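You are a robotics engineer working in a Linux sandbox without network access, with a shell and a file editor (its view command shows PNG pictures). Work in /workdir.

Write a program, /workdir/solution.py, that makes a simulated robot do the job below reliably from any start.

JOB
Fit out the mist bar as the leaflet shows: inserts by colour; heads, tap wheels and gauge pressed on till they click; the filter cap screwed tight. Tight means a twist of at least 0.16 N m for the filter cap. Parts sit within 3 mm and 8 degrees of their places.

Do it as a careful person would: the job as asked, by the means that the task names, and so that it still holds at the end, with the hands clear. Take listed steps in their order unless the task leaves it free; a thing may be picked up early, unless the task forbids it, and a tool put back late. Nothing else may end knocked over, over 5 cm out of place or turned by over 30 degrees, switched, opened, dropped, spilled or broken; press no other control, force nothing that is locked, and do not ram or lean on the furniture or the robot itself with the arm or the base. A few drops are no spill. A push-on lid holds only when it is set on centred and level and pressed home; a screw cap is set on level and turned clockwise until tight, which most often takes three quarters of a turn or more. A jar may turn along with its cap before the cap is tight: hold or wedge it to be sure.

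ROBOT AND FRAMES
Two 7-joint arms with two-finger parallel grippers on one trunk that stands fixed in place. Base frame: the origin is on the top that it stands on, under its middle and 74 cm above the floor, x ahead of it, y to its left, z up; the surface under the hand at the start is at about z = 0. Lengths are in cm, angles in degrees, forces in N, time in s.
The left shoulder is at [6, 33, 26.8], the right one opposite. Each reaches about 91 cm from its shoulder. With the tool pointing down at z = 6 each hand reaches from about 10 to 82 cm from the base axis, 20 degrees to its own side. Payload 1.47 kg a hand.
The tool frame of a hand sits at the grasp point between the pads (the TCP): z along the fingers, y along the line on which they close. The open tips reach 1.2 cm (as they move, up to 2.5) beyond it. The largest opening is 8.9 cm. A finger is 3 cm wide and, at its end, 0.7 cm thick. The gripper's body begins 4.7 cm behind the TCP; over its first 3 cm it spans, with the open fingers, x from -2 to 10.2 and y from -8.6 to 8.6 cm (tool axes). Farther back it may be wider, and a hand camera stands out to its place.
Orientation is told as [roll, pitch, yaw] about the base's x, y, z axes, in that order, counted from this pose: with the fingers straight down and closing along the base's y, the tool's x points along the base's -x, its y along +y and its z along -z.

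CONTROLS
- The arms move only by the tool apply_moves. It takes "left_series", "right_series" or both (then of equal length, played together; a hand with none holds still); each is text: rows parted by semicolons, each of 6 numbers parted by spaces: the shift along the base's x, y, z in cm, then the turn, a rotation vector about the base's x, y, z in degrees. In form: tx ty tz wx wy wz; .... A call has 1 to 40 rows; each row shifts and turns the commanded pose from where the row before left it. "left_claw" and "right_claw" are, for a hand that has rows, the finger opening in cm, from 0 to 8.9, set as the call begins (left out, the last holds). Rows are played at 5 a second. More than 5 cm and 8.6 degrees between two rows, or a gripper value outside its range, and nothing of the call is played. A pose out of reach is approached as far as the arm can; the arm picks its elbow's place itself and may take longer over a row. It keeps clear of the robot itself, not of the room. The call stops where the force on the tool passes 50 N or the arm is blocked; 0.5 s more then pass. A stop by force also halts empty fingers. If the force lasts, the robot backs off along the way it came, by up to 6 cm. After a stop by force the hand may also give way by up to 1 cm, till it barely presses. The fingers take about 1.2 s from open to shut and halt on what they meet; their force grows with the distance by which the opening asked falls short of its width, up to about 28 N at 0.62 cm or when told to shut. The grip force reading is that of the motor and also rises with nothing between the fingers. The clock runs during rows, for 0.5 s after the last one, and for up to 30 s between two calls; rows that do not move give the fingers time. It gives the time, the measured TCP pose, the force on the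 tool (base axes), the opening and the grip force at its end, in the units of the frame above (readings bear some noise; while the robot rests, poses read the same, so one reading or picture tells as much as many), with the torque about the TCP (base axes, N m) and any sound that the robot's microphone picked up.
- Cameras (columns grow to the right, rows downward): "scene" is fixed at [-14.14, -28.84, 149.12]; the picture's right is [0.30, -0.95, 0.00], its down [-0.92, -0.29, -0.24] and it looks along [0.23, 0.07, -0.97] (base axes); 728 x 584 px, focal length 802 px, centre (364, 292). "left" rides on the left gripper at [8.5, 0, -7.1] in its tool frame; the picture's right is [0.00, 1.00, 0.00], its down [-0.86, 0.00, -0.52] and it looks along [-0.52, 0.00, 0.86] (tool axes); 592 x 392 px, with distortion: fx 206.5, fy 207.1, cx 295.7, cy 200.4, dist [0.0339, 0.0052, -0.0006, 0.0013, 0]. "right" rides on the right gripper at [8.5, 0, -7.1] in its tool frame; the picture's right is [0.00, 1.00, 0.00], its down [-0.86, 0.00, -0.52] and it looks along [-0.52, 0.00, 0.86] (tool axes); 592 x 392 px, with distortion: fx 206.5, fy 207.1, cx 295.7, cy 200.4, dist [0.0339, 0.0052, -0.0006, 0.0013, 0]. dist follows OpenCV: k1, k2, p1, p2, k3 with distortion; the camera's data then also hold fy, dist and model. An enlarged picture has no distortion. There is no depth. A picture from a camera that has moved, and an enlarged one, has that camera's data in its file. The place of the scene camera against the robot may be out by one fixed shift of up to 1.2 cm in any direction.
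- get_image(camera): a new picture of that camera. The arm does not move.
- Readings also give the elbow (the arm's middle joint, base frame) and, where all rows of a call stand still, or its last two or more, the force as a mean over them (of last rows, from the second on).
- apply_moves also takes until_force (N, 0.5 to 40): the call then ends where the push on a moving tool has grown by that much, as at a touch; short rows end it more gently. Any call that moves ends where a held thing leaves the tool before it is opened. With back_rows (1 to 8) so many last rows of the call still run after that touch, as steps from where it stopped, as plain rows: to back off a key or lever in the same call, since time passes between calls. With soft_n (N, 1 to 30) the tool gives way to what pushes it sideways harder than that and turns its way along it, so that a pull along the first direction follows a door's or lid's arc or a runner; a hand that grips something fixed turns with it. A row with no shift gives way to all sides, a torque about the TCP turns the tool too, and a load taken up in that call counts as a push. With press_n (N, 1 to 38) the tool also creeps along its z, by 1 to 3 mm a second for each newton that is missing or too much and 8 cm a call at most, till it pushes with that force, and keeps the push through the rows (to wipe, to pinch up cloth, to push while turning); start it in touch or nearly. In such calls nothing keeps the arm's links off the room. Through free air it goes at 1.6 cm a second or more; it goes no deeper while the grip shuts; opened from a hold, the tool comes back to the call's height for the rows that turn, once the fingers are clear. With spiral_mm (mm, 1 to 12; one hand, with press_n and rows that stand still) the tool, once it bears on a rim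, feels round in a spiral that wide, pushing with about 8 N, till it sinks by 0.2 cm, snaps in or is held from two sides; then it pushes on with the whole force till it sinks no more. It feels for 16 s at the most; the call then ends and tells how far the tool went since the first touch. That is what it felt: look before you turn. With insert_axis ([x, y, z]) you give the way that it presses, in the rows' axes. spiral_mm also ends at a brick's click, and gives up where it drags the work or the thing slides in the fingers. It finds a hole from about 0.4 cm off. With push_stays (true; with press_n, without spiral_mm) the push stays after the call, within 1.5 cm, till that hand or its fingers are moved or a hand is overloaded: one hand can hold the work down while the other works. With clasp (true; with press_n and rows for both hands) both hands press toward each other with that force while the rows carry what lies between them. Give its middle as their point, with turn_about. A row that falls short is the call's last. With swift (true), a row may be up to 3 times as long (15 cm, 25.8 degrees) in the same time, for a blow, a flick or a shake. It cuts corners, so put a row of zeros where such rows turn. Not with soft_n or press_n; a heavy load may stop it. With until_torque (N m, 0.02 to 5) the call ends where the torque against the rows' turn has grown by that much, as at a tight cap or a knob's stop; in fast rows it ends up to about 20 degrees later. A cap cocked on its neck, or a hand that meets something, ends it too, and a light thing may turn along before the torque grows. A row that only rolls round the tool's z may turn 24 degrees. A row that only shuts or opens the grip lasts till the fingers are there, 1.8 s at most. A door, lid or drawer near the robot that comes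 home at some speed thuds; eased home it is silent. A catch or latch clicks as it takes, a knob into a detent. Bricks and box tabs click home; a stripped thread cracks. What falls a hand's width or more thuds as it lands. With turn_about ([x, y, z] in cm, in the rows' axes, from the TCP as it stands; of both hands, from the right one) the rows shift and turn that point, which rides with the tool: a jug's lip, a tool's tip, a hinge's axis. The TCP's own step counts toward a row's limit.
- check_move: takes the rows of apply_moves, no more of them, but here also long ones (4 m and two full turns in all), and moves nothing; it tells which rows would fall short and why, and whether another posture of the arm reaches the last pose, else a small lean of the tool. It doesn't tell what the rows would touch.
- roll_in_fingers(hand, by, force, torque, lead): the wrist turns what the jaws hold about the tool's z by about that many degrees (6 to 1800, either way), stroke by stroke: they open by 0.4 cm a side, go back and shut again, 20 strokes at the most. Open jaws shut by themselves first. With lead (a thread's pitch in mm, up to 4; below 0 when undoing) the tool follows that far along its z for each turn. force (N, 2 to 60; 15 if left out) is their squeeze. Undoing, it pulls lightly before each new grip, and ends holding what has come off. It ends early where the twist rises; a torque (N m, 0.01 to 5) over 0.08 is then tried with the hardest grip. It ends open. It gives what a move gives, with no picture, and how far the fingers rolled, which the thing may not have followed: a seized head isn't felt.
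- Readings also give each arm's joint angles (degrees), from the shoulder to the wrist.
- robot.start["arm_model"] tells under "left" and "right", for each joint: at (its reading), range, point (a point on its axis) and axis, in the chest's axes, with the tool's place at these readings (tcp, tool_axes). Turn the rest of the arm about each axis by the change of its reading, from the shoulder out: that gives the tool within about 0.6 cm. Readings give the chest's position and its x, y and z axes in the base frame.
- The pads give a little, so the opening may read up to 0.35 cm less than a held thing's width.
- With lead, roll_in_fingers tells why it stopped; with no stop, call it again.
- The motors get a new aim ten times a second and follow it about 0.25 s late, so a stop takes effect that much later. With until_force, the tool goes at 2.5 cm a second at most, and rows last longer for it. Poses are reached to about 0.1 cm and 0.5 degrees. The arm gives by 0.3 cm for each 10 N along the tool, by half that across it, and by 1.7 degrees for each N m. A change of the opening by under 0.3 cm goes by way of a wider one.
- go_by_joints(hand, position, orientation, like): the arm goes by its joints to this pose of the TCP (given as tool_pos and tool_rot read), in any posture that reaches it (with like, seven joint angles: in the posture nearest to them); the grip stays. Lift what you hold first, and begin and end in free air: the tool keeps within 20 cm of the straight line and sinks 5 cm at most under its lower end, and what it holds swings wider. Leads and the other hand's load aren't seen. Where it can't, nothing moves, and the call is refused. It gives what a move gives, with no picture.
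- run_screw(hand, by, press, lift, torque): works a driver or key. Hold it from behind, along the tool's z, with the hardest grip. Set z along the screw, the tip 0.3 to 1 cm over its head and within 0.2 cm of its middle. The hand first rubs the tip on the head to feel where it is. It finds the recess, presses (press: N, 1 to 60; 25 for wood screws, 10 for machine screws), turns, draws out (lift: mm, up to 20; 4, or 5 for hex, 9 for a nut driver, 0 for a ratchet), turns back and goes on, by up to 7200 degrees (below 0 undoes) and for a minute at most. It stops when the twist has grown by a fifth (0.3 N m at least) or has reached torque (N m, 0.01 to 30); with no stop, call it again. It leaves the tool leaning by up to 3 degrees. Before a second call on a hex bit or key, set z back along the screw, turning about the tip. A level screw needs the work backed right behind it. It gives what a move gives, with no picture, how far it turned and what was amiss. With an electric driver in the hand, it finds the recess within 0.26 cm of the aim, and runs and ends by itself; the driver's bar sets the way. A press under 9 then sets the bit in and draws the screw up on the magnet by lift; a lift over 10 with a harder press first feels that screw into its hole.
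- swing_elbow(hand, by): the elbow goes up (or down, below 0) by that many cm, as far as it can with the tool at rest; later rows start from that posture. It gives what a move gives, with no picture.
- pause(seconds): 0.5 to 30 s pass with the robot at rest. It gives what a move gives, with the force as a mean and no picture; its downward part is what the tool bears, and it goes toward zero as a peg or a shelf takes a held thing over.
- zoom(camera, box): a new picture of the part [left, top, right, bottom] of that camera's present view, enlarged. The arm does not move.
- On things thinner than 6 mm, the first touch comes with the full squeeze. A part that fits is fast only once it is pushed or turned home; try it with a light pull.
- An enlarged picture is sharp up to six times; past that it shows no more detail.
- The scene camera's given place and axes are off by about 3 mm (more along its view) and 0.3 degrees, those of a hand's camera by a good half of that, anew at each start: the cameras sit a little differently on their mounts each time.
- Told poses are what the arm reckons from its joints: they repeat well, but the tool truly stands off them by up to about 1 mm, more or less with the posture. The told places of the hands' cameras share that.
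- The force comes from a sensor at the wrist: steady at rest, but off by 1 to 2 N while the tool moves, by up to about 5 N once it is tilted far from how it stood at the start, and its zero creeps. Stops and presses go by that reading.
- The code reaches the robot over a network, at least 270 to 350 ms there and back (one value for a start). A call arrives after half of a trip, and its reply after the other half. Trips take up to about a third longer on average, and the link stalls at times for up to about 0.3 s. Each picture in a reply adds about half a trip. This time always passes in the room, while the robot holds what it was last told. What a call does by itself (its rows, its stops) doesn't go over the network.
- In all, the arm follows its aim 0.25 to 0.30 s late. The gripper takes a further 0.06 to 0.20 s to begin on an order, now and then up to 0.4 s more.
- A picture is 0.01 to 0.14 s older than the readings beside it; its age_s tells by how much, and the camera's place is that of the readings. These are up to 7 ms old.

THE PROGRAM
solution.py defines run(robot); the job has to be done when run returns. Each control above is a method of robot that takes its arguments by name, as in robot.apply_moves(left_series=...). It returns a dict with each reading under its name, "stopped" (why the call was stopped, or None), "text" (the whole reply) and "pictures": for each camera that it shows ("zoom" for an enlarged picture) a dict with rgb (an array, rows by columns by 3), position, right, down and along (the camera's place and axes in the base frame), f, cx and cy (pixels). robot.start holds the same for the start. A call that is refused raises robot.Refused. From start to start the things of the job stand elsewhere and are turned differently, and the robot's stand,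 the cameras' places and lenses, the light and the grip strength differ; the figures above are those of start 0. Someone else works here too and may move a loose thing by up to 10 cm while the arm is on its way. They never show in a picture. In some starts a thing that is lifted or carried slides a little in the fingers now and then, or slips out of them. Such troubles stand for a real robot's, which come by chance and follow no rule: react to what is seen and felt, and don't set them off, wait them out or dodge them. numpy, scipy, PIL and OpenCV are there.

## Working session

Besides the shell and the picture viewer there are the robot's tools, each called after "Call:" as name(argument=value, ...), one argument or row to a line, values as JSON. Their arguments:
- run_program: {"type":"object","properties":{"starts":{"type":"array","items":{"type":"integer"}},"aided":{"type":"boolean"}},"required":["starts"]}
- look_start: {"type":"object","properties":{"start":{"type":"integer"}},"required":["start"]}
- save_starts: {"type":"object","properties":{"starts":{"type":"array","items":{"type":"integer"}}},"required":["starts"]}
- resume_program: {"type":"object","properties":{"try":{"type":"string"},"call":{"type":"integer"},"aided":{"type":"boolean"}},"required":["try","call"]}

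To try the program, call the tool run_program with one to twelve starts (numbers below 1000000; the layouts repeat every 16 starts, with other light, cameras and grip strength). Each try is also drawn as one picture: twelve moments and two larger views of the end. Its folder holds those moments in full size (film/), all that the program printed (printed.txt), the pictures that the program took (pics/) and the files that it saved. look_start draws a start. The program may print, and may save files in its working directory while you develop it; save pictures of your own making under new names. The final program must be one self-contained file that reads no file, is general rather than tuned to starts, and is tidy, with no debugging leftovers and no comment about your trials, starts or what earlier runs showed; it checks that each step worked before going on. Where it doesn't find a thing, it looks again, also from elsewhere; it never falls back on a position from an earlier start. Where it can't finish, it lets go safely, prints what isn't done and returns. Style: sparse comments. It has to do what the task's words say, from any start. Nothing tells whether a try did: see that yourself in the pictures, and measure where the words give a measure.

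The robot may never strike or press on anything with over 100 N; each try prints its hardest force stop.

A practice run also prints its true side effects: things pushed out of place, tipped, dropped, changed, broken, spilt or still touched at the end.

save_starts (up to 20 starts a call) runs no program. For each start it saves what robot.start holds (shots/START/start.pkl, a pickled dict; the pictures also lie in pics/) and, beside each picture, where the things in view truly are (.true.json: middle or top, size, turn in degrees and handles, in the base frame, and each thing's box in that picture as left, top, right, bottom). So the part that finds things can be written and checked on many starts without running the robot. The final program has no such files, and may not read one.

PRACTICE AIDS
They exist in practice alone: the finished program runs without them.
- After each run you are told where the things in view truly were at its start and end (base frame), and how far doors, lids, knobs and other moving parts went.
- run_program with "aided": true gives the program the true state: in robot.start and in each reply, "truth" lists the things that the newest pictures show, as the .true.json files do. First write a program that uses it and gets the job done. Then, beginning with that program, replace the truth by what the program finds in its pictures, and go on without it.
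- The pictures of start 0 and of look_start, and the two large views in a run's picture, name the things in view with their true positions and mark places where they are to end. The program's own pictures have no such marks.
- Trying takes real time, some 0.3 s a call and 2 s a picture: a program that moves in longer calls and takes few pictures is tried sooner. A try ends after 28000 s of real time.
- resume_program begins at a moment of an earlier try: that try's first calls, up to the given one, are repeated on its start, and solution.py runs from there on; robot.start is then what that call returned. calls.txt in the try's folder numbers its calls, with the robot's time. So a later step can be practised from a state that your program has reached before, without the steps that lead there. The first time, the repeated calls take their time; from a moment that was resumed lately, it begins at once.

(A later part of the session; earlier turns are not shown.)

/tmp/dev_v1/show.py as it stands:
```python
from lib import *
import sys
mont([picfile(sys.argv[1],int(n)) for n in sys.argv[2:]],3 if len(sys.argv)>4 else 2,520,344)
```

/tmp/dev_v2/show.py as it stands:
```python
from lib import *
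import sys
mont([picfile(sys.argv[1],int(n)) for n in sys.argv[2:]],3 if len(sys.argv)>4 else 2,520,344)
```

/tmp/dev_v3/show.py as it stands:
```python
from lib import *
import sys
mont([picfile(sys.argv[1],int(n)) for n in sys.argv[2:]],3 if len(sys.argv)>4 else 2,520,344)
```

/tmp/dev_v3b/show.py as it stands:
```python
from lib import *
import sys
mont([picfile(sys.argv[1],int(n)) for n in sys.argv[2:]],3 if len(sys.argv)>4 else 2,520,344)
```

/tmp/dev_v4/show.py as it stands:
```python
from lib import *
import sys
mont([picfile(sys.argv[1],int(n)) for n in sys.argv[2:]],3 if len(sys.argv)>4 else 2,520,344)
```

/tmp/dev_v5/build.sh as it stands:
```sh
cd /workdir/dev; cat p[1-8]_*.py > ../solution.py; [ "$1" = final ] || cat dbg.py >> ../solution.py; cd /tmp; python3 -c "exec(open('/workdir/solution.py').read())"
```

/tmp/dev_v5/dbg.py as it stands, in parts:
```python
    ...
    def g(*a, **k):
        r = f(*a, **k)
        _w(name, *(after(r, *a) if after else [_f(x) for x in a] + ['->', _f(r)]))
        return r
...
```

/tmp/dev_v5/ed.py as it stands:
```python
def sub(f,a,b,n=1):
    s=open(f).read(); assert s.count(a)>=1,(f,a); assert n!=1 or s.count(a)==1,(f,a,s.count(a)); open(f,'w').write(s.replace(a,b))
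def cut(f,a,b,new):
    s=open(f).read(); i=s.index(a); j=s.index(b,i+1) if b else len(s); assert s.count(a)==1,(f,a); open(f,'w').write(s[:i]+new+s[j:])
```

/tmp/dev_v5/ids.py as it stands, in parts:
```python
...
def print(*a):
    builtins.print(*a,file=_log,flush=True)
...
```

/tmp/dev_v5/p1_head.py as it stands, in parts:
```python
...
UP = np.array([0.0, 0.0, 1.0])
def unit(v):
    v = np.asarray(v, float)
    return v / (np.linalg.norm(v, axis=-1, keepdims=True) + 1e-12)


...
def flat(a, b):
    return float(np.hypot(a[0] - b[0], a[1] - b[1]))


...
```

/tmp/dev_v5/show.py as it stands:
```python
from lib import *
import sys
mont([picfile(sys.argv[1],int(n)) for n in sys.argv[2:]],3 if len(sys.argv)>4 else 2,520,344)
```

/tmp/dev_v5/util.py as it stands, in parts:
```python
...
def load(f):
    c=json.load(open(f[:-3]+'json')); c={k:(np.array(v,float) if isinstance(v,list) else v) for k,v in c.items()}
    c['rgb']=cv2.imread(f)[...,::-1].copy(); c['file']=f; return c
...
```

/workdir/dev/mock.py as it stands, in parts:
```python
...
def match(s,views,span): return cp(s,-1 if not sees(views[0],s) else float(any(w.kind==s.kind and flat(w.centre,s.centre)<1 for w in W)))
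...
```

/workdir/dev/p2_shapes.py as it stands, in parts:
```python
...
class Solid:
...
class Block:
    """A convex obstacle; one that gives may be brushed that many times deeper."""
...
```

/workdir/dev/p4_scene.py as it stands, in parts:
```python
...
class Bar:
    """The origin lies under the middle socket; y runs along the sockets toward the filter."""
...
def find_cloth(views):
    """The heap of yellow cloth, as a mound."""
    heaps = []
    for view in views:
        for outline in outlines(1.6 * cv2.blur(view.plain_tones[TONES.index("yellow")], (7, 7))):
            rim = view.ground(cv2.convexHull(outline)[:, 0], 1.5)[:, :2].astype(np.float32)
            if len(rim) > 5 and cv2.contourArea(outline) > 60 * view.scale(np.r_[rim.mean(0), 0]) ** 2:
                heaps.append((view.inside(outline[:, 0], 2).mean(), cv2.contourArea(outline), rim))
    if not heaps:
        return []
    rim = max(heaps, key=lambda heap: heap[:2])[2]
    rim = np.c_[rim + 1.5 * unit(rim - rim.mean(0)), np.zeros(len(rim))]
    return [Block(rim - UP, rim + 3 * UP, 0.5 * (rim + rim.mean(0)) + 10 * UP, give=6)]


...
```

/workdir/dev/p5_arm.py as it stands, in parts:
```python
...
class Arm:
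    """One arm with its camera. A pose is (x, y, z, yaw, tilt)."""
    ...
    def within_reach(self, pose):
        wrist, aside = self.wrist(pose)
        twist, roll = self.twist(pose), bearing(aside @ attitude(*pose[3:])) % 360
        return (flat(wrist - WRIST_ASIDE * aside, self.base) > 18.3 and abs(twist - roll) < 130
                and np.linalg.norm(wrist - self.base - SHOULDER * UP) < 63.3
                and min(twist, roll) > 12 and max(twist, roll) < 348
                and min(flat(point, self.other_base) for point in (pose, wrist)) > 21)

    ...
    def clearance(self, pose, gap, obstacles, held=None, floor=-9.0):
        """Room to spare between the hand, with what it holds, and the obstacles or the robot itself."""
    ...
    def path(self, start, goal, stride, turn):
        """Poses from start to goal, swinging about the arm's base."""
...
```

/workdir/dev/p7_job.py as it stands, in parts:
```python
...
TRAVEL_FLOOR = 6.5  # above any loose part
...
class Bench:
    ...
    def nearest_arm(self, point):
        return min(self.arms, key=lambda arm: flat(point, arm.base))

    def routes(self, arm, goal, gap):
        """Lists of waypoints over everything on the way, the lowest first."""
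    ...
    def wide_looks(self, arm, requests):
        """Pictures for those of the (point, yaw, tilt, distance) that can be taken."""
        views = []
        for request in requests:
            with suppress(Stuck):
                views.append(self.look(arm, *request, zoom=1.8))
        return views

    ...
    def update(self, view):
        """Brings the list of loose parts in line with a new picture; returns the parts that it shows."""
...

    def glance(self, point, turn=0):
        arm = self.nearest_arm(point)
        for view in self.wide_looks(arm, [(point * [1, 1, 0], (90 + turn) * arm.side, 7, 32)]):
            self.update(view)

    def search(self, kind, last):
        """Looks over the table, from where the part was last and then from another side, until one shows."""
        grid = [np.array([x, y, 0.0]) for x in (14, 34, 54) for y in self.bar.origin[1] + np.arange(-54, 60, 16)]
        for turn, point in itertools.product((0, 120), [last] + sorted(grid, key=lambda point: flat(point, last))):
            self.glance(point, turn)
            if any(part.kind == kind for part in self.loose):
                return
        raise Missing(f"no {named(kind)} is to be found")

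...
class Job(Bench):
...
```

```bash
cd /workdir/dev; python3 - <<'E'
from ed import *
sub('p4_scene.py','''    rim = np.c_[rim + 1.5 * unit(rim - rim.mean(0)), np.zeros(len(rim))]
    return [Block(rim - UP, rim + 3 * UP, 0.5 * (rim + rim.mean(0)) + 10 * UP, give=6)]''','''    rim = np.c_[rim + 0.4 * unit(rim - rim.mean(0)), np.zeros(len(rim))]
    return [Block(rim - UP, rim + 2 * UP, 0.5 * (rim + rim.mean(0)) + 9 * UP, give=4)]''')
cut('p7_job.py','''    def glance(self''','''            if any(part.kind == kind for part in self.loose):''','''    def glance(self, point, again=False):
        """Takes note of the parts around a point; a second look is from another side and includes the cloth."""
        arm = self.nearest_arm(point)
        for view in self.wide_looks(arm, [(point * [1, 1, 0], (210 if again else 90) * arm.side, 7, 32)]):
            view.fixtures = [thing for thing in view.fixtures if not again or thing.give == 1]
            self.update(view)

    def search(self, kind, last):
        """Looks over the table, beginning where the part was last, until one shows."""
        grid = [np.array([x, y, 0.0]) for x in (14, 34, 54) for y in self.bar.origin[1] + np.arange(-54, 60, 16)]
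        grid.sort(key=lambda point: flat(point, last))
        for again, point in itertools.product((False, True), [last] + grid):
            self.glance(point, again)
''')
E
sh build.sh; cd ..; cl() { sed "s/'head pan[^]]*\]'\(, \)\?//" | cut -c1-${1:-210}; }; for k in 66 76; do f=runs/022_start$k/log.txt; n=$(grep -n '!! the right arm has no' $f | head -1 | cut -d: -f1); echo == $k; sed -n "$((n-8)),$((n+12))p" $f | cl 250; done
```

```text
== 66
locate <red [7.22 -11.58 1.63] l0.3 h42 s0.79> 1 -> <red [7.24 -11.58 1.50] l0.0 h35 s0.86>
examine  R <red [7.36 -11.42 1.73] l0.2 h-29 s0.94> 341.39 False -> [<red [7.24 -11.58 1.50] l0.0 h35 s0.86> []]
  #255 464.6 R [7.22 -11.60 7.15 341.80 0.30] F[-0.6, 0.6, 0.5] g2.80 j[69, -41, 26, 178, 26] {'right_claw': 2.8000050998900408} 
  #256 pic
locate <red [7.24 -11.58 1.50] l0.0 h35 s0.86> 2 -> <red [7.24 -11.58 1.50] l0.0 h-0 s0.87>
  #257 468.1 R [7.30 -11.54 4.45 341.80 0.00] F[-0.4, 0.3, 0.3] g2.80 j[68, -32, 28, 179, 27] {'until_force': 4} 
  #258 470.2 R [7.30 -11.55 4.45 341.80 0.10] F[-0.5, 0.3, 0.9] g1.20 j[69, -32, 28, 179, 27] {'right_claw': 0.0} 
pick  <red [7.24 -11.58 1.50] l0.0 h35 s0.86> <red y8.8> [] -> <right [7.24 -11.58 4.47 341.67 0.00] gap2.8 fin0 e0 room0.77 held[0.00 0.00 2.97]>
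!! the right arm has no way to the bar
  #260 475.5 R [29.47 -26.04 6.50 286.40 -0.30] F[-0.2, 0.0, 0.2] g1.20 j[17, -27, 0, 173, 0]  
  #261 pic
in_fingers <red [29.46 -26.02 3.55] l0.3 h88 s0.00> -> <red [29.33 -26.18 3.56] l0.3 h87 s0.71>
measure_held <red [-0.08 -0.17 2.95] l180.0 h63 s0.71> tilt 0.0
  #262 478.9 R [29.61 -25.89 5.35 286.30 0.20] F[-0.3, 0.2, 0.4] g1.20 j[17, -24, 0, 174, 0] {'until_force': 2.5} ['stopped in row 9 (right hand): the force on the tool changed by as much as was asked; the commanded pose now l']
  #263 481.2 R [29.62 -25.89 5.35 286.30 0.20] F[-0.3, 0.2, 0.0] g2.56 j[17, -24, 0, 174, 0] {'right_claw': 2.5999999999999996} 
  #265 485.4 R [26.89 -31.13 17.15 241.60 0.20] F[-0.4, 0.1, 0.3] g2.56 j[2, -56, 2, 168, 2]  
  #266 pic
locate <red [29.49 -26.04 1.86] l0.1 h8 s0.77> 1 -> <red [29.48 -26.07 1.50] l0.0 h-128 s0.95>
examine  R <red [29.48 -26.00 2.40] l0.4 h-130 s1.00> 241.56 False -> [<red [29.48 -26.07 1.50] l0.0 h-128 s0.95> []]
  #268 490.8 R [29.52 -26.03 6.98 241.60 -0.60] F[-0.3, 0.3, 0.4] g2.80 j[8, -28, 11, 172, 8] {'right_claw': 2.8000092045131844} 
  #269 pic
== 76
locate <red [7.08 -11.58 1.62] l0.2 h9 s0.84> 1 -> <red [7.10 -11.59 1.50] l0.0 h-5 s0.89>
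examine  R <red [7.11 -11.29 1.82] l0.2 h-33 s0.93> 342.05 False -> [<red [7.10 -11.59 1.50] l0.0 h-5 s0.89> []]
  #226 391.8 R [7.02 -11.62 7.05 342.00 0.20] F[0.3, -0.8, 0.4] g2.81 j[67, -41, 29, 177, 28] {'right_claw': 2.8000036546109057} 
  #227 pic
locate <red [7.10 -11.59 1.50] l0.0 h-5 s0.89> 2 -> <red [7.11 -11.63 1.50] l0.0 h-9 s0.93>
  #228 395.5 R [7.15 -11.61 4.43 342.00 -0.20] F[0.1, -1.0, 0.4] g2.81 j[67, -32, 31, 179, 30] {'until_force': 4} 
  #229 397.5 R [7.15 -11.61 4.44 342.00 -0.20] F[0.3, -1.0, 0.5] g1.20 j[67, -32, 31, 179, 30] {'right_claw': 0.0} 
pick  <red [7.10 -11.59 1.50] l0.0 h-5 s0.89> <red y8.8> [] -> <right [7.11 -11.63 4.47 342.00 0.00] gap2.8 fin0 e0 room0.90 held[0.00 0.00 2.97]>
!! the right arm has no way to the bar
  #231 401.9 R [26.51 -15.52 6.51 310.40 0.20] F[0.8, -0.7, 0.4] g1.15 j[33, -21, 9, 168, 6]  
  #232 pic
in_fingers <red [26.47 -15.49 3.57] l0.3 h-5 s0.00> -> <red [26.49 -15.49 3.58] l0.3 h-3 s1.00>
measure_held <red [0.03 0.01 2.93] l180.0 h116 s1.00> tilt -0.0
  #233 405.2 R [26.53 -15.51 5.33 310.40 -0.10] F[0.3, -0.9, 1.0] g1.15 j[33, -18, 9, 169, 6] {'until_force': 2.5} ['stopped in row 10 (right hand): the force on the tool changed by as much as was asked; the commanded pose now ']
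  #234 407.4 R [26.53 -15.51 5.33 310.40 -0.10] F[0.3, -0.8, 0.6] g2.56 j[33, -18, 9, 169, 6] {'right_claw': 2.55} 
  #236 412.1 R [25.87 -21.04 17.14 265.70 0.10] F[0.2, -0.5, 0.4] g2.56 j[21, -49, 10, 165, 8]  
  #237 pic
locate <red [26.47 -15.43 1.90] l0.3 h-83 s0.79> 1 -> <red [26.47 -15.36 2.40] l0.0 h-25 s0.91>
examine  R <red [26.53 -15.47 2.40] l0.3 h-158 s1.00> 265.47 False -> [<red [26.47 -15.36 2.40] l0.0 h-25 s0.91> []]
  #239 416.9 R [26.44 -15.45 7.95 265.60 -0.10] F[0.0, -0.7, 0.6] g2.76 j[24, -25, 19, 168, 13] {'right_claw': 2.800001630613446} 
  #240 pic
```

```bash
cd /workdir; cl() { sed "s/'head pan[^]]*\]'\(, \)\?//" | cut -c1-${1:-210}; }; f=runs/022_start76/log.txt; grep -n '!!' $f; n=$(grep -n '!! the red insert has turned' $f | head -1 | cut -d: -f1); sed -n "$((n-22)),$((n+75))p" $f | grep -v ' pic$' | cl 200
```

```text
152:!! the wheel is not where it should be
285:!! the right arm has no way to the bar
307:!! the red insert has turned in the fingers
345:!! the red insert is not where it should be
422:!! the left arm fell short of its pose
454:!! the red insert is not where it should be
!! the right arm has no way to the bar
  #231 401.9 R [26.51 -15.52 6.51 310.40 0.20] F[0.8, -0.7, 0.4] g1.15 j[33, -21, 9, 168, 6]  
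in_fingers <red [26.47 -15.49 3.57] l0.3 h-5 s0.00> -> <red [26.49 -15.49 3.58] l0.3 h-3 s1.00>
measure_held <red [0.03 0.01 2.93] l180.0 h116 s1.00> tilt -0.0
  #233 405.2 R [26.53 -15.51 5.33 310.40 -0.10] F[0.3, -0.9, 1.0] g1.15 j[33, -18, 9, 169, 6] {'until_force': 2.5} ['stopped in row 10 (right hand): the force on the tool changed by as much as was ask
  #234 407.4 R [26.53 -15.51 5.33 310.40 -0.10] F[0.3, -0.8, 0.6] g2.56 j[33, -18, 9, 169, 6] {'right_claw': 2.55} 
  #236 412.1 R [25.87 -21.04 17.14 265.70 0.10] F[0.2, -0.5, 0.4] g2.56 j[21, -49, 10, 165, 8]  
locate <red [26.47 -15.43 1.90] l0.3 h-83 s0.79> 1 -> <red [26.47 -15.36 2.40] l0.0 h-25 s0.91>
examine  R <red [26.53 -15.47 2.40] l0.3 h-158 s1.00> 265.47 False -> [<red [26.47 -15.36 2.40] l0.0 h-25 s0.91> []]
  #239 416.9 R [26.44 -15.45 7.95 265.60 -0.10] F[0.0, -0.7, 0.6] g2.76 j[24, -25, 19, 168, 13] {'right_claw': 2.800001630613446} 
locate <red [26.47 -15.36 2.40] l0.0 h-25 s0.91> 2 -> <red [26.48 -15.37 2.40] l0.0 h-69 s0.96>
  #241 420.9 R [26.46 -15.32 5.32 265.60 -0.10] F[0.2, -0.7, 0.4] g2.76 j[24, -18, 20, 168, 13] {'until_force': 4} 
  #242 423.0 R [26.47 -15.32 5.32 265.60 -0.10] F[0.1, -0.8, 0.4] g1.15 j[24, -18, 20, 168, 13] {'right_claw': 0.0} 
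pick  <red [26.47 -15.36 2.40] l0.0 h-25 s0.91> <red y8.8> [] -> <right [26.48 -15.37 5.37 265.70 0.00] gap2.8 fin0 e0 room4.96 held[0.00 0.00 2.97]>
  #244 426.4 R [40.43 13.12 10.91 274.10 0.20] F[0.3, -0.7, 0.2] g1.15 j[31, 30, 26, 100, -16]  
fit_bar [<bar [41.05 4.42] 3.49> 0.83] [-0.01 -0.04 0.25 0.26 -0.19 0.37]
in_fingers <red [40.44 13.08 7.99] l0.2 h-112 s0.00> -> <red [40.37 13.26 7.74] l19.4 h94 s0.87>
measure_held <red [0.14 -0.06 3.17] l160.4 h0 s0.87> tilt 19.6
!! the red insert has turned in the fingers
  #247 431.3 R [40.12 34.30 6.35 273.73 19.30] F[0.3, -0.7, 0.6] g1.15 j[46, 61, 26, 61, -16]  
in_fingers <red [39.98 35.47 3.40] l0.3 h74 s0.87> -> <red [40.01 35.12 3.34] l21.5 h-86 s0.99>
measure_held <red [-0.22 -0.05 3.11] l177.8 h180 s0.99> tilt -2.2
  #249 436.0 R [40.07 34.85 5.35 273.50 9.80] F[0.4, -0.7, 0.8] g1.15 j[58, 76, 18, 28, -13] {'until_force': 2.5} ['stopped in row 16 (right hand): the force on the tool changed by as much as was aske
  #250 438.4 R [40.06 34.86 5.35 273.50 9.80] F[0.4, -0.4, 0.1] g2.56 j[58, 76, 18, 28, -13] {'right_claw': 2.55} 
  #251 check R [[40.06 34.86 11.00 273.50 9.80] [23.94 2.75 11.00 273.50 0.00] [36.09 -59.34 32.00 -135.00 0.00] [29.99 -54.00 32.00 -135.00 0.00]] l short: row 1 (row 1: the arm is stretched; short b
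  #252 check R [[40.06 34.86 11.00 273.50 9.80] [18.10 -8.87 11.00 273.50 0.00] [26.31 -50.78 32.00 -135.00 0.00] [29.99 -54.00 32.00 -135.00 0.00]] l short: row 1 (row 1: the arm is stretched; short 
  #253 check R [[40.06 34.86 13.50 273.50 9.80] [23.94 2.75 13.50 273.50 0.00] [36.09 -59.34 32.00 -135.00 0.00] [29.99 -54.00 32.00 -135.00 0.00]] l short: row 2 (row 2: the arm is stretched; short b
  #254 check R [[40.06 34.86 13.50 273.50 9.80] [18.10 -8.87 13.50 273.50 0.00] [26.31 -50.78 32.00 -135.00 0.00] [29.99 -54.00 32.00 -135.00 0.00]] l short: row 2 (row 2: the arm is stretched; short 
  #255 check L [[39.57 40.88 17.05 93.57 0.00]]  short: row 3, 4 (row 3: the arm would meet the other arm; short by 0.9 cm and 2.0 degrees; no clear posture reaches the last pose from here; it does 
  #256 check L [[36.09 59.34 31.93 135.10 0.00] [44.93 42.14 17.05 93.57 0.00] [39.57 40.88 17.05 93.57 0.00]]  short: row 7 (row 7: the arm would meet the other arm; short by 5.5 cm and 0.0 degrees; 
  #257 check L [[26.31 50.78 31.93 135.10 0.00] [32.28 39.17 17.05 93.57 0.00] [39.57 40.88 17.05 93.57 0.00]]  short: row 4, 5, 6 (row 4: the arm would meet the other arm; short by 3.2 cm and 7.0 deg
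  #258 check L [[39.57 40.88 17.05 93.57 0.00]]  short: row 3, 4 (row 3: the arm would meet the other arm; short by 0.9 cm and 2.0 degrees; no clear posture reaches the last pose from here; it does 
  #259 check R [[40.06 34.86 11.00 273.50 9.80] [23.94 2.75 11.00 273.50 0.00] [36.09 -59.34 32.00 -135.00 0.00] [29.99 -54.00 32.00 -135.00 0.00]] l short: row 1 (row 1: the arm is stretched; short b
  #260 check R [[40.06 34.86 11.00 273.50 9.80] [18.10 -8.87 11.00 273.50 0.00] [26.31 -50.78 32.00 -135.00 0.00] [29.99 -54.00 32.00 -135.00 0.00]] l short: row 1 (row 1: the arm is stretched; short 
  #261 check R [[40.06 34.86 13.50 273.50 9.80] [23.94 2.75 13.50 273.50 0.00] [36.09 -59.34 32.00 -135.00 0.00] [29.99 -54.00 32.00 -135.00 0.00]] l short: row 2 (row 2: the arm is stretched; short b
  #262 check R [[40.06 34.86 13.50 273.50 9.80] [18.10 -8.87 13.50 273.50 0.00] [26.31 -50.78 32.00 -135.00 0.00] [29.99 -54.00 32.00 -135.00 0.00]] l short: row 2 (row 2: the arm is stretched; short 
  #263 check L [[42.48 40.33 17.05 63.57 0.00]]  short: row 3, 4 (row 3: the arm would meet the other arm; short by 1.4 cm and 4.0 degrees; no clear posture reaches the last pose from here; it does 
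  #264 check L [[36.09 59.34 31.93 135.10 0.00] [45.21 40.88 17.05 63.57 0.00] [42.48 40.33 17.05 63.57 0.00]]  short: row 6, 7 (row 6: the arm would meet the other arm; short by 5.6 cm and 16.0 degre
  #265 check L [[26.31 50.78 31.93 135.10 0.00] [32.46 38.32 17.05 63.57 0.00] [42.48 40.33 17.05 63.57 0.00]]  short: row 6, 7 (row 6: the arm would meet the other arm; short by 4.2 cm and 0.0 degree
  #266 check L [[42.48 40.33 17.05 63.57 0.00]]  short: row 3, 4 (row 3: the arm would meet the other arm; short by 1.4 cm and 4.0 degrees; no clear posture reaches the last pose from here; it does 
  #267 check R [[40.06 34.86 11.00 273.50 9.80] [23.94 2.75 11.00 273.50 0.00] [36.09 -59.34 32.00 -135.00 0.00] [29.99 -54.00 32.00 -135.00 0.00]] l short: row 1 (row 1: the arm is stretched; short b
  #268 check R [[40.06 34.86 11.00 273.50 9.80] [18.10 -8.87 11.00 273.50 0.00] [26.31 -50.78 32.00 -135.00 0.00] [29.99 -54.00 32.00 -135.00 0.00]] l short: row 1 (row 1: the arm is stretched; short 
  #269 check R [[40.06 34.86 13.50 273.50 9.80] [23.94 2.75 13.50 273.50 0.00] [36.09 -59.34 32.00 -135.00 0.00] [29.99 -54.00 32.00 -135.00 0.00]] l short: row 2 (row 2: the arm is stretched; short b
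  #270 check R [[40.06 34.86 13.50 273.50 9.80] [18.10 -8.87 13.50 273.50 0.00] [26.31 -50.78 32.00 -135.00 0.00] [29.99 -54.00 32.00 -135.00 0.00]] l short: row 2 (row 2: the arm is stretched; short 
  #271 check L [[36.76 39.90 17.05 123.57 0.00]]  short: row 3, 4 (row 3: the arm would meet the other arm; short by 0.6 cm and 0.0 degrees; no clear posture reaches the last pose from here; it does 
  #272 check L [[36.09 59.34 31.93 135.10 0.00] [45.02 41.75 17.05 123.57 0.00] [36.76 39.90 17.05 123.57 0.00]]  short: row 8 (row 8: the arm would meet the other arm; short by 3.8 cm and 0.0 degrees
  #273 check L [[26.31 50.78 31.93 135.10 0.00] [32.34 38.91 17.05 123.57 0.00] [36.76 39.90 17.05 123.57 0.00]]  short: row 4, 5 (row 4: the arm would meet the other arm; short by 5.9 cm and 3.0 degr
  #274 check L [[36.76 39.90 17.05 123.57 0.00]]  short: row 3, 4 (row 3: the arm would meet the other arm; short by 0.6 cm and 0.0 degrees; no clear posture reaches the last pose from here; it does 
  #275 check R [[40.06 34.86 11.00 273.50 9.80] [23.94 2.75 11.00 273.50 0.00] [36.09 -59.34 32.00 -135.00 0.00] [29.99 -54.00 32.00 -135.00 0.00]] l short: row 1 (row 1: the arm is stretched; short b
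  #276 check R [[40.06 34.86 11.00 273.50 9.80] [18.10 -8.87 11.00 273.50 0.00] [26.31 -50.78 32.00 -135.00 0.00] [29.99 -54.00 32.00 -135.00 0.00]] l short: row 1 (row 1: the arm is stretched; short 
  #277 check R [[40.06 34.86 13.50 273.50 9.80] [23.94 2.75 13.50 273.50 0.00] [36.09 -59.34 32.00 -135.00 0.00] [29.99 -54.00 32.00 -135.00 0.00]] l short: row 2 (row 2: the arm is stretched; short b
  #278 check R [[40.06 34.86 13.50 273.50 9.80] [18.10 -8.87 13.50 273.50 0.00] [26.31 -50.78 32.00 -135.00 0.00] [29.99 -54.00 32.00 -135.00 0.00]] l short: row 2 (row 2: the arm is stretched; short 
  #280 451.3 L [39.28 45.55 14.26 93.50 19.90] F[0.4, -0.3, 0.2] g3.31 j[19, -12, -48, 141, 10]  
locate <red [40.00 35.16 2.25] l12.0 h-86 s1.00> 1 -> <red [40.19 35.03 1.50] l90.0 h5 s0.16>
!! the red insert is not where it should be
  #282 check R [[40.06 34.86 11.00 273.50 9.80] [23.94 2.75 11.00 273.50 0.00] [36.09 -59.34 32.00 -135.00 0.00] [29.99 -54.00 32.00 -135.00 0.00]] l short: row 1 (row 1: the arm is stretched; short b
  #283 check R [[40.06 34.86 11.00 273.50 9.80] [18.10 -8.87 11.00 273.50 0.00] [26.31 -50.78 32.00 -135.00 0.00] [29.99 -54.00 32.00 -135.00 0.00]] l short: row 1 (row 1: the arm is stretched; short 
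  #284 check R [[40.06 34.86 13.50 273.50 9.80] [23.94 2.75 13.50 273.50 0.00] [36.09 -59.34 32.00 -135.00 0.00] [29.99 -54.00 32.00 -135.00 0.00]] l short: row 2 (row 2: the arm is stretched; short b
  #285 check R [[40.06 34.86 13.50 273.50 9.80] [18.10 -8.87 13.50 273.50 0.00] [26.31 -50.78 32.00 -135.00 0.00] [29.99 -54.00 32.00 -135.00 0.00]] l short: row 2 (row 2: the arm is stretched; short 
  #286 check L [[39.92 42.60 24.00 90.00 7.00]]  short: row 2 (row 2: the arm would meet the other arm; short by 2.7 cm and 3.0 degrees; no clear posture reaches the last pose from here; it does wit
  #287 check L [[43.42 47.11 14.26 93.50 0.00] [44.48 43.89 24.00 90.00 0.00] [39.92 42.60 24.00 90.00 7.00]]  short: row 5 (row 5: the arm would meet the other arm; short by 4.1 cm and 6.0 degrees; n
  #288 check L [[31.25 42.52 14.26 93.50 0.00] [31.97 40.35 24.00 90.00 0.00] [39.92 42.60 24.00 90.00 7.00]]  short: row 5, 6 (row 5: the arm would meet the other arm; short by 1.2 cm and 1.0 degrees
  #289 check L [[39.92 42.60 24.00 90.00 7.00]]  short: row 2 (row 2: the arm would meet the other arm; short by 2.7 cm and 3.0 degrees; no clear posture reaches the last pose from here; it does wit
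  #290 check R [[40.06 34.86 11.00 273.50 9.80] [23.94 2.75 11.00 273.50 0.00] [36.09 -59.34 32.00 -135.00 0.00] [29.99 -54.00 32.00 -135.00 0.00]] l short: row 1 (row 1: the arm is stretched; short b
  #291 check R [[40.06 34.86 11.00 273.50 9.80] [18.10 -8.87 11.00 273.50 0.00] [26.31 -50.78 32.00 -135.00 0.00] [29.99 -54.00 32.00 -135.00 0.00]] l short: row 1 (row 1: the arm is stretched; short 
  #292 check R [[40.06 34.86 13.50 273.50 9.80] [23.94 2.75 13.50 273.50 0.00] [36.09 -59.34 32.00 -135.00 0.00] [29.99 -54.00 32.00 -135.00 0.00]] l short: row 2 (row 2: the arm is stretched; short b
  #293 check R [[40.06 34.86 13.50 273.50 9.80] [18.10 -8.87 13.50 273.50 0.00] [26.31 -50.78 32.00 -135.00 0.00] [29.99 -54.00 32.00 -135.00 0.00]] l short: row 2 (row 2: the arm is stretched; short 
  #294 check L [[41.08 39.49 24.72 75.00 0.00]]  short: row 1, 2 (row 1: the arm would meet the other arm; short by 1.9 cm and 4.0 degrees; no clear posture reaches the last pose from here; it does 
  #295 check L [[43.42 47.11 14.26 93.50 0.00] [45.32 40.27 24.72 75.00 0.00] [41.08 39.49 24.72 75.00 0.00]]  short: row 3, 4, 5 (row 3: the arm would meet the other arm; short by 3.4 cm and 5.0 degr
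  #296 check L [[31.25 42.52 14.26 93.50 0.00] [32.54 37.91 24.72 75.00 0.00] [41.08 39.49 24.72 75.00 0.00]]  short: row 5, 6 (row 5: the arm would meet the other arm; short by 1.6 cm and 0.0 degrees
  #297 check L [[41.08 39.49 24.72 75.00 0.00]]  short: row 1, 2 (row 1: the arm would meet the other arm; short by 1.9 cm and 4.0 degrees; no clear posture reaches the last pose from here; it does 
  #298 check R [[40.06 34.86 11.00 273.50 9.80] [23.94 2.75 11.00 273.50 0.00] [36.09 -59.34 32.00 -135.00 0.00] [29.99 -54.00 32.00 -135.00 0.00]] l short: row 1 (row 1: the arm is stretched; short b
  #299 check R [[40.06 34.86 11.00 273.50 9.80] [18.10 -8.87 11.00 273.50 0.00] [26.31 -50.78 32.00 -135.00 0.00] [29.99 -54.00 32.00 -135.00 0.00]] l short: row 1 (row 1: the arm is stretched; short 
  #300 check R [[40.06 34.86 13.50 273.50 9.80] [23.94 2.75 13.50 273.50 0.00] [36.09 -59.34 32.00 -135.00 0.00] [29.99 -54.00 32.00 -135.00 0.00]] l short: row 2 (row 2: the arm is stretched; short b
  #301 check R [[40.06 34.86 13.50 273.50 9.80] [18.10 -8.87 13.50 273.50 0.00] [26.31 -50.78 32.00 -135.00 0.00] [29.99 -54.00 32.00 -135.00 0.00]] l short: row 2 (row 2: the arm is stretched; short 
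  #302 check L [[38.77 39.45 24.72 105.00 0.00]]  short: row 1, 2 (row 1: the arm would meet the other arm; short by 1.9 cm and 4.0 degrees; no clear posture reaches the last pose from here; it does 
  #303 check L [[43.42 47.11 14.26 93.50 0.00] [45.24 40.72 24.72 105.00 0.00] [38.77 39.45 24.72 105.00 0.00]]  short: row 5 (row 5: the arm would meet the other arm; short by 4.4 cm and 0.0 degrees;
  #304 check L [[31.25 42.52 14.26 93.50 0.00] [32.48 38.21 24.72 105.00 0.00] [38.77 39.45 24.72 105.00 0.00]]  short: row 3, 4, 5 (row 3: the arm would meet the other arm; short by 1.8 cm and 2.0 de
  #305 check L [[38.77 39.45 24.72 105.00 0.00]]  short: row 1, 2 (row 1: the arm would meet the other arm; short by 1.9 cm and 4.0 degrees; no clear posture reaches the last pose from here; it does 
  #306 check R [[40.06 34.86 11.00 273.50 9.80] [23.94 2.75 11.00 273.50 0.00] [36.09 -59.34 32.00 -135.00 0.00] [29.99 -54.00 32.00 -135.00 0.00]] l short: row 1 (row 1: the arm is stretched; short b
  #307 check R [[40.06 34.86 11.00 273.50 9.80] [18.10 -8.87 11.00 273.50 0.00] [26.31 -50.78 32.00 -135.00 0.00] [29.99 -54.00 32.00 -135.00 0.00]] l short: row 1 (row 1: the arm is stretched; short 
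  #308 check R [[40.06 34.86 13.50 273.50 9.80] [23.94 2.75 13.50 273.50 0.00] [36.09 -59.34 32.00 -135.00 0.00] [29.99 -54.00 32.00 -135.00 0.00]] l short: row 2 (row 2: the arm is stretched; short b
  #309 check R [[40.06 34.86 13.50 273.50 9.80] [18.10 -8.87 13.50 273.50 0.00] [26.31 -50.78 32.00 -135.00 0.00] [29.99 -54.00 32.00 -135.00 0.00]] l short: row 2 (row 2: the arm is stretched; short 
  #310 check L [[43.65 41.64 24.00 60.00 7.00]]  short: row 2 (row 2: the arm would meet the other arm; short by 4.2 cm and 13.0 degrees; no clear posture reaches the last pose from here; it does wi
  #311 check L [[43.42 47.11 14.26 93.50 0.00] [44.98 41.94 24.00 60.00 0.00] [43.65 41.64 24.00 60.00 7.00]]  short: row 3, 4, 5 (row 3: the arm would meet the other arm; short by 2.9 cm and 9.0 degr
  #312 check L [[31.25 42.52 14.26 93.50 0.00] [32.31 39.04 24.00 60.00 0.00] [43.65 41.64 24.00 60.00 7.00]]  short: row 6 (row 6: the arm would meet the other arm; short by 3.5 cm and 2.0 degrees; n
  #313 check L [[43.65 41.64 24.00 60.00 7.00]]  short: row 2 (row 2: the arm would meet the other arm; short by 4.2 cm and 13.0 degrees; no clear posture reaches the last pose from here; it does wi
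  #314 check R [[40.06 34.86 11.00 273.50 9.80] [23.94 2.75 11.00 273.50 0.00] [36.09 -59.34 32.00 -135.00 0.00] [29.99 -54.00 32.00 -135.00 0.00]] l short: row 1 (row 1: the arm is stretched; short b
  #315 check R [[40.06 34.86 11.00 273.50 9.80] [18.10 -8.87 11.00 273.50 0.00] [26.31 -50.78 32.00 -135.00 0.00] [29.99 -54.00 32.00 -135.00 0.00]] l short: row 1 (row 1: the arm is stretched; short 
  #316 check R [[40.06 34.86 13.50 273.50 9.80] [23.94 2.75 13.50 273.50 0.00] [36.09 -59.34 32.00 -135.00 0.00] [29.99 -54.00 32.00 -135.00 0.00]] l short: row 2 (row 2: the arm is stretched; short b
  #317 check R [[40.06 34.86 13.50 273.50 9.80] [18.10 -8.87 13.50 273.50 0.00] [26.31 -50.78 32.00 -135.00 0.00] [29.99 -54.00 32.00 -135.00 0.00]] l short: row 2 (row 2: the arm is stretched; short 
  #318 check L [[36.22 41.57 24.00 120.00 7.00]]  short: row 2 (row 2: the arm would meet the other arm; short by 4.0 cm and 10.0 degrees; no clear posture reaches the last pose from here; it does wi
```

```bash
cd /workdir; cl() { sed "s/'head pan[^]]*\]'\(, \)\?//" | cut -c1-${1:-210}; }; f=runs/022_start76/log.txt; sed -n "346,490p" $f | grep -v ' pic$\| check ' | cl 220 | head -50;  sed -n "346,560p" $f | grep -c ' check '; cd dev; python3 show.py 022_start76 240 245 248 281
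```

```text
  #327 471.1 L [43.17 47.34 21.64 74.97 19.80] F[0.2, 0.0, 0.2] g3.31 j[22, -4, -50, 121, 12]  
glance  [40.00 35.16 2.25] -> None
  #358 486.1 L [34.53 44.52 14.96 124.50 21.41] F[7.7, 3.2, 17.5] g3.48 j[1, -34, -37, 160, 2]  
!! the left arm fell short of its pose
  #388 498.8 L [34.26 44.28 14.59 124.15 20.20] F[6.6, 6.1, 29.9] g3.55 j[1, -34, -37, 160, 1]  
locate <red [39.78 35.22 1.88] l0.2 h-39 s0.84> 1 -> <red [40.29 35.30 1.97] l36.1 h-92 s0.31>
!! the red insert is not where it should be
144
```

View /tmp/m.png

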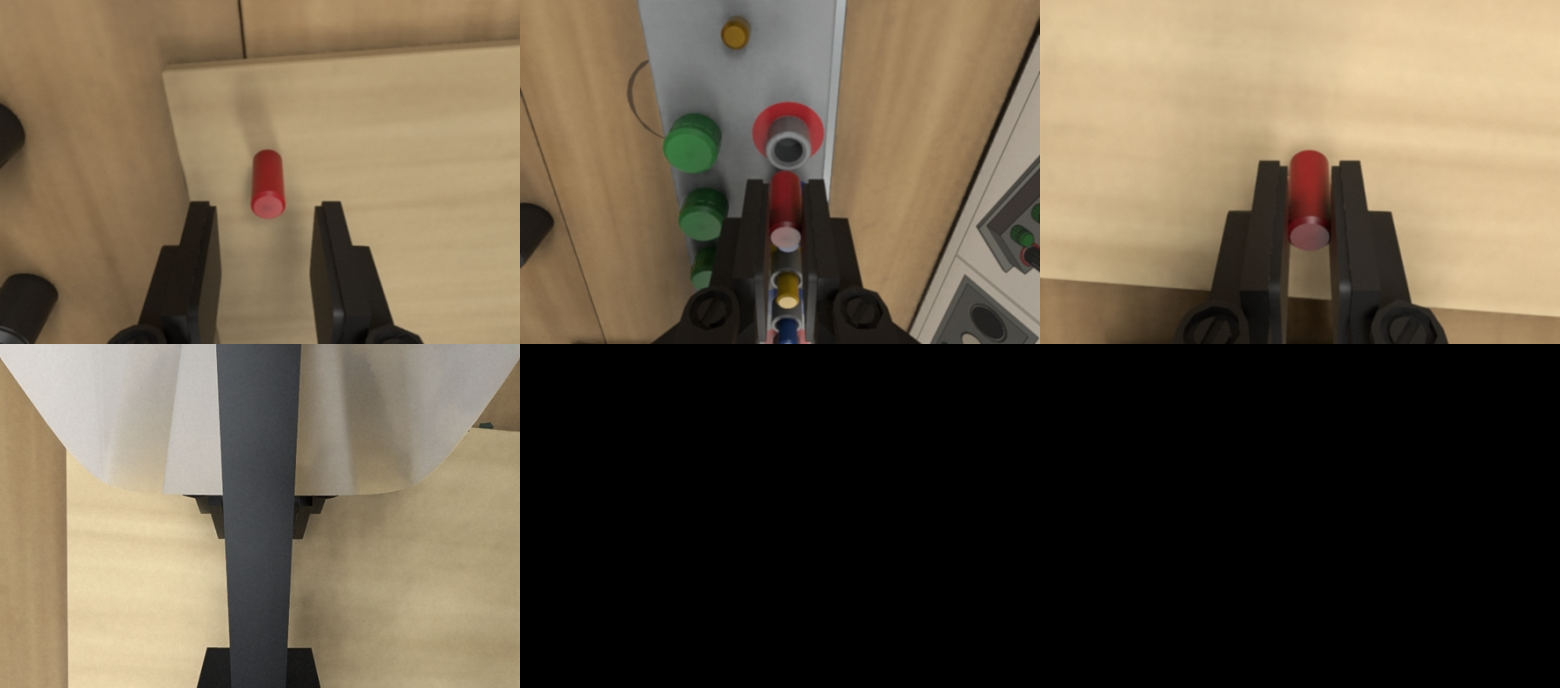

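```bash
cd /workdir; python3 - <<'E'
import re,glob
n=0
for f in sorted(glob.glob('runs/0[12][0-9]_start*/log.txt')):
    if int(f.split('/')[1][:3])<14: continue
    L=open(f).read().split('\n'); pic=None
    for i,l in enumerate(L):
        m=re.match(r'\s+#(\d+) pic',l)
        if m: pic=m[1]
        m=re.match(r'in_fingers <(\w+) \[(.*?)\] l([\d.]+) h(\S+) s\S+> -> <\w+ \[(.*?)\] l([\d.]+) h(\S+) s([\d.]+)>',l)
        if m:
            n+=1
            a=[float(x) for x in m[2].split()]; b=[float(x) for x in m[5].split()]
            if abs(float(m[3])-float(m[6]))>3 or abs(a[2]-b[2])>0.25:
                nxt=[x[:60] for x in L[i+1:i+22] if x.startswith(('!!','fit ','press'))][:2]
                print(f.split('/')[1],pic,m[1],'z',a[2],'dz',round(b[2]-a[2],2),'lean',m[3],'->',m[6],'s',m[8],nxt)
print(n)
E
echo; for f in runs/0{19,21,22}_*/log.txt; do python3 - $f <<'E'
import re,sys
import numpy as np
out=[]
for l in open(sys.argv[1]):
    m=re.match(r'\s+#(\d+) [\d.]+ ([LR]) \[([^\]]*)\] F\[([^\]]*)\] g\S+ j\[[^\]]*\] (.?)',l)
    if m and m[5]!='{' :
        F=np.array(m[4].split(','),float)
        if np.linalg.norm(F)>7 and 'heard' not in l and float(m[3].split()[2])>8: out.append((m[1],F.tolist()))
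if out: print(sys.argv[1],out)
E
done
```

```text
016_start21 285 gauge z 7.48 dz 0.0 lean 0.4 -> 5.2 s 0.92 ['fit  L <gauge y13.8> -> True']
016_start22 164 wheel z 6.99 dz 0.33 lean 0.1 -> 0.1 s 0.98 []
016_start22 168 wheel z 7.02 dz 0.81 lean 0.3 -> 0.3 s 1.00 ['!! the wheel does not go on']
016_start22 199 wheel z 6.99 dz 0.81 lean 0.3 -> 13.4 s 0.90 ['!! the wheel has turned in the fingers']
016_start22 202 wheel z 2.99 dz -0.97 lean 0.3 -> 12.7 s 0.97 []
016_start22 1335 cap z 3.67 dz -0.27 lean 0.6 -> 0.6 s 0.94 []
016_start22 2387 cap z 10.92 dz -1.0 lean 0.1 -> 0.1 s 0.59 ['!! the cap does not go on', '!! the left arm fell short of its pose']
016_start22 2400 cap z 10.75 dz -0.05 lean 0.4 -> 13.2 s 0.72 ['!! the cap has turned in the fingers']
016_start22 2403 cap z 3.72 dz 0.18 lean 0.3 -> 14.7 s 0.96 ['!! the cap has turned in the fingers']
016_start22 2413 cap z 10.73 dz 0.11 lean 0.1 -> 3.7 s 0.87 ['!! the cap has turned in the fingers']
016_start9 377 screen z 9.77 dz -0.07 lean 0.4 -> 6.9 s 0.91 ['press  L <screen y19.2> 3 -> 0.00', 'fit  L <screen y19.2> -> True']
019_start32 349 head z 4.8 dz -0.48 lean 0.3 -> 0.3 s 0.67 []
019_start32 417 gauge z 7.45 dz 0.47 lean 0.2 -> 17.7 s 0.97 ['!! the gauge has turned in the fingers']
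019_start34 296 head z 5.83 dz 0.27 lean 0.3 -> 7.3 s 0.89 ['press  R <head y-4.4> 26 -> 0.38', '!! the head does not go down to its seat']
019_start34 388 head z 5.66 dz 0.32 lean 0.4 -> 6.0 s 0.90 ['press  R <head y8.8> 26 -> 0.25', '!! the head does not go down to its seat']
019_start35 78 wheel z 7.0 dz 0.36 lean 0.3 -> 0.3 s 1.00 ['fit  L <wheel y-4.4> -> True']
019_start38 351 head z 10.64 dz 0.36 lean 0.2 -> 0.2 s 0.94 ['fit  R <head y8.8> -> True']
019_start40 230 blue z 3.56 dz 0.08 lean 0.3 -> 5.4 s 0.95 []
019_start40 545 gauge z 7.44 dz 0.47 lean 0.3 -> 18.1 s 1.00 ['!! the gauge has turned in the fingers']
021_start59 486 cap z 10.81 dz -0.33 lean 0.2 -> 0.2 s 1.00 ['press  L <cap y19.2> 4 -> 0.03', 'fit  L <cap y19.2> -> True']
021_start61 543 gauge z 7.54 dz -0.41 lean 0.3 -> 0.3 s 0.86 ['fit  L <gauge y13.8> -> True']
021_start62 467 head z 4.8 dz -0.35 lean 0.3 -> 0.3 s 0.96 []
022_start64 95 wheel z 6.97 dz 0.34 lean 0.2 -> 0.2 s 1.00 ['fit  L <wheel y0.0> -> True']
022_start66 415 screen z 9.75 dz 0.3 lean 0.1 -> 0.1 s 0.84 ['press  L <screen y19.2> 3 -> -0.03', 'fit  L <screen y19.2> -> True']
022_start72 79 wheel z 7.01 dz 0.34 lean 0.2 -> 0.2 s 1.00 ['fit  L <wheel y-4.4> -> True']
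022_start76 245 red z 7.99 dz -0.25 lean 0.2 -> 19.4 s 0.87 ['!! the red insert has turned in the fingers']
022_start76 248 red z 3.4 dz -0.06 lean 0.3 -> 21.5 s 0.99 []
022_start77 345 head z 4.81 dz -0.4 lean 0.2 -> 0.2 s 0.85 []
1066

runs/022_start76/log.txt [('358', [7.7, 3.2, 17.5]), ('388', [6.6, 6.1, 29.9])]
```

```bash
cd /workdir; echo "park refusals:"; grep -c 'check.*32.00 -\?135.00 0.00\]\] ' runs/0{19,21,22}_*/log.txt | grep -v ':0'; grep -h 'check.*32.00 -\?135.00 0.00\]\] ' runs/0{19,21}_*/log.txt runs/022_start{6,7}[^6]/log.txt | sed 's/.*\]\] //' | cut -c1-90 | sort | uniq -c | sort -rn | head; cd dev; cat > t_rt.py <<'E'
from lib import *
import pickle
class R: start=pickle.load(open('/workdir/shots/12/start.pkl','rb'))
j=Job(R); Wd=pickle.load(open('worlds/12.pkl','rb')); j.bar=Bar(*Wd['bar']); j.furniture=[Block(c) for c in Wd['leaf']]
a=j.arms[1]; s=np.array([7.15,-11.61,4.44,342,0]); g=np.array([40.43,13.12,10.91,274.1,0])
Arm.pose=property(lambda self:s)
a.held=Solid('red',np.array([0,0,2.97]),-UP)
print(len(list(j.routes(a,g,1.2))))
for h in (11,16,26):
    A,B=s.copy(),g.copy(); A[2]=B[2]=h
    for p in [A]+a.path(A,B,3,12)[:8]:
        print(p.round(1),a.within_reach(p),[round(a.clearance(p,1.2,[o],a.held,TRAVEL_FLOOR),2) for o in j.stands],round(a.clearance(p,1.2,[],a.held),2))
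E
python3 t_rt.py
```

```text
park refusals:
runs/021_start52/log.txt:1
runs/022_start76/log.txt:96
      1 l short: row 9, 10 (row 9: joint 6, 7 at its end (1 is at the shoulder); short by 5.0 cm a
0
[  7.2 -11.6  11.  342.    0. ] True [np.float64(-0.17), np.float64(-0.17), np.float64(-0.17), np.float64(-0.17), np.float64(-0.17)] 6.83
[  8.1  -9.5  11.  338.    0. ] True [np.float64(-0.17), np.float64(-0.17), np.float64(-0.17), np.float64(-0.17), np.float64(-1.62)] 8.96
[  9.1  -7.5  11.  334.    0. ] True [np.float64(-0.17), np.float64(-0.17), np.float64(-0.17), np.float64(-0.17), np.float64(-2.82)] 11.08
[ 10.4  -5.5  11.  330.    0. ] True [np.float64(-0.17), np.float64(-0.17), np.float64(-0.17), np.float64(-0.17), np.float64(-2.6)] 13.21
[ 11.7  -3.6  11.  326.    0. ] True [np.float64(-0.17), np.float64(-0.17), np.float64(-0.17), np.float64(-0.17), np.float64(-1.61)] 15.33
[ 13.2  -1.8  11.  322.    0. ] True [np.float64(-0.17), np.float64(-0.17), np.float64(-0.17), np.float64(-0.17), np.float64(-0.17)] 14.79
[ 14.8   0.   11.  318.    0. ] True [np.float64(-0.17), np.float64(-0.17), np.float64(-0.17), np.float64(-0.17), np.float64(-0.17)] 12.68
[ 16.6   1.7  11.  314.    0. ] True [np.float64(-0.17), np.float64(-0.17), np.float64(-0.17), np.float64(-0.17), np.float64(-0.17)] 10.96
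[ 18.5   3.3  11.  310.    0. ] True [np.float64(-0.17), np.float64(-0.17), np.float64(-0.17), np.float64(-0.17), np.float64(-0.17)] 9.73
[  7.2 -11.6  16.  342.    0. ] True [np.float64(4.83), np.float64(4.83), np.float64(4.83), np.float64(4.83), np.float64(0.88)] 6.83
[  8.1  -9.5  16.  338.    0. ] True [np.float64(4.83), np.float64(4.83), np.float64(4.83), np.float64(4.83), np.float64(-1.62)] 8.96
[  9.1  -7.5  16.  334.    0. ] True [np.float64(4.83), np.float64(4.83), np.float64(4.83), np.float64(4.83), np.float64(-2.82)] 11.08
[ 10.4  -5.5  16.  330.    0. ] True [np.float64(4.83), np.float64(4.83), np.float64(4.83), np.float64(4.83), np.float64(-2.6)] 13.21
[ 11.7  -3.6  16.  326.    0. ] True [np.float64(4.83), np.float64(4.83), np.float64(4.83), np.float64(4.83), np.float64(-1.61)] 15.33
[ 13.2  -1.8  16.  322.    0. ] True [np.float64(4.83), np.float64(4.83), np.float64(4.83), np.float64(4.83), np.float64(0.95)] 14.14
[ 14.8   0.   16.  318.    0. ] True [np.float64(4.83), np.float64(4.83), np.float64(4.83), np.float64(4.83), np.float64(3.96)] 11.99
[ 16.6   1.7  16.  314.    0. ] True [np.float64(4.83), np.float64(4.83), np.float64(4.83), np.float64(4.83), np.float64(4.83)] 10.21
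[ 18.5   3.3  16.  310.    0. ] True [np.float64(4.83), np.float64(4.83), np.float64(4.83), np.float64(4.83), np.float64(4.83)] 8.94
[  7.2 -11.6  26.  342.    0. ] True [np.float64(6.83), np.float64(6.83), np.float64(6.83), np.float64(6.83), np.float64(0.88)] 6.83
[  8.1  -9.5  26.  338.    0. ] True [np.float64(8.96), np.float64(8.96), np.float64(8.96), np.float64(8.96), np.float64(-1.62)] 8.96
[  9.1  -7.5  26.  334.    0. ] True [np.float64(11.08), np.float64(11.08), np.float64(11.08), np.float64(11.08), np.float64(-2.82)] 11.08
[ 10.4  -5.5  26.  330.    0. ] True [np.float64(13.21), np.float64(13.21), np.float64(13.21), np.float64(13.21), np.float64(-2.6)] 13.21
[ 11.7  -3.6  26.  326.    0. ] True [np.float64(14.83), np.float64(14.83), np.float64(14.83), np.float64(14.83), np.float64(-1.61)] 15.33
[ 13.2  -1.8  26.  322.    0. ] True [np.float64(14.7), np.float64(14.7), np.float64(14.7), np.float64(14.7), np.float64(0.95)] 14.7
[ 14.8   0.   26.  318.    0. ] True [np.float64(12.59), np.float64(12.59), np.float64(12.59), np.float64(12.59), np.float64(3.96)] 12.59
[ 16.6   1.7  26.  314.    0. ] True [np.float64(10.87), np.float64(10.87), np.float64(10.87), np.float64(10.87), np.float64(6.34)] 10.87
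[ 18.5   3.3  26.  310.    0. ] True [np.float64(9.63), np.float64(9.63), np.float64(9.63), np.float64(9.63), np.float64(9.63)] 9.63
```

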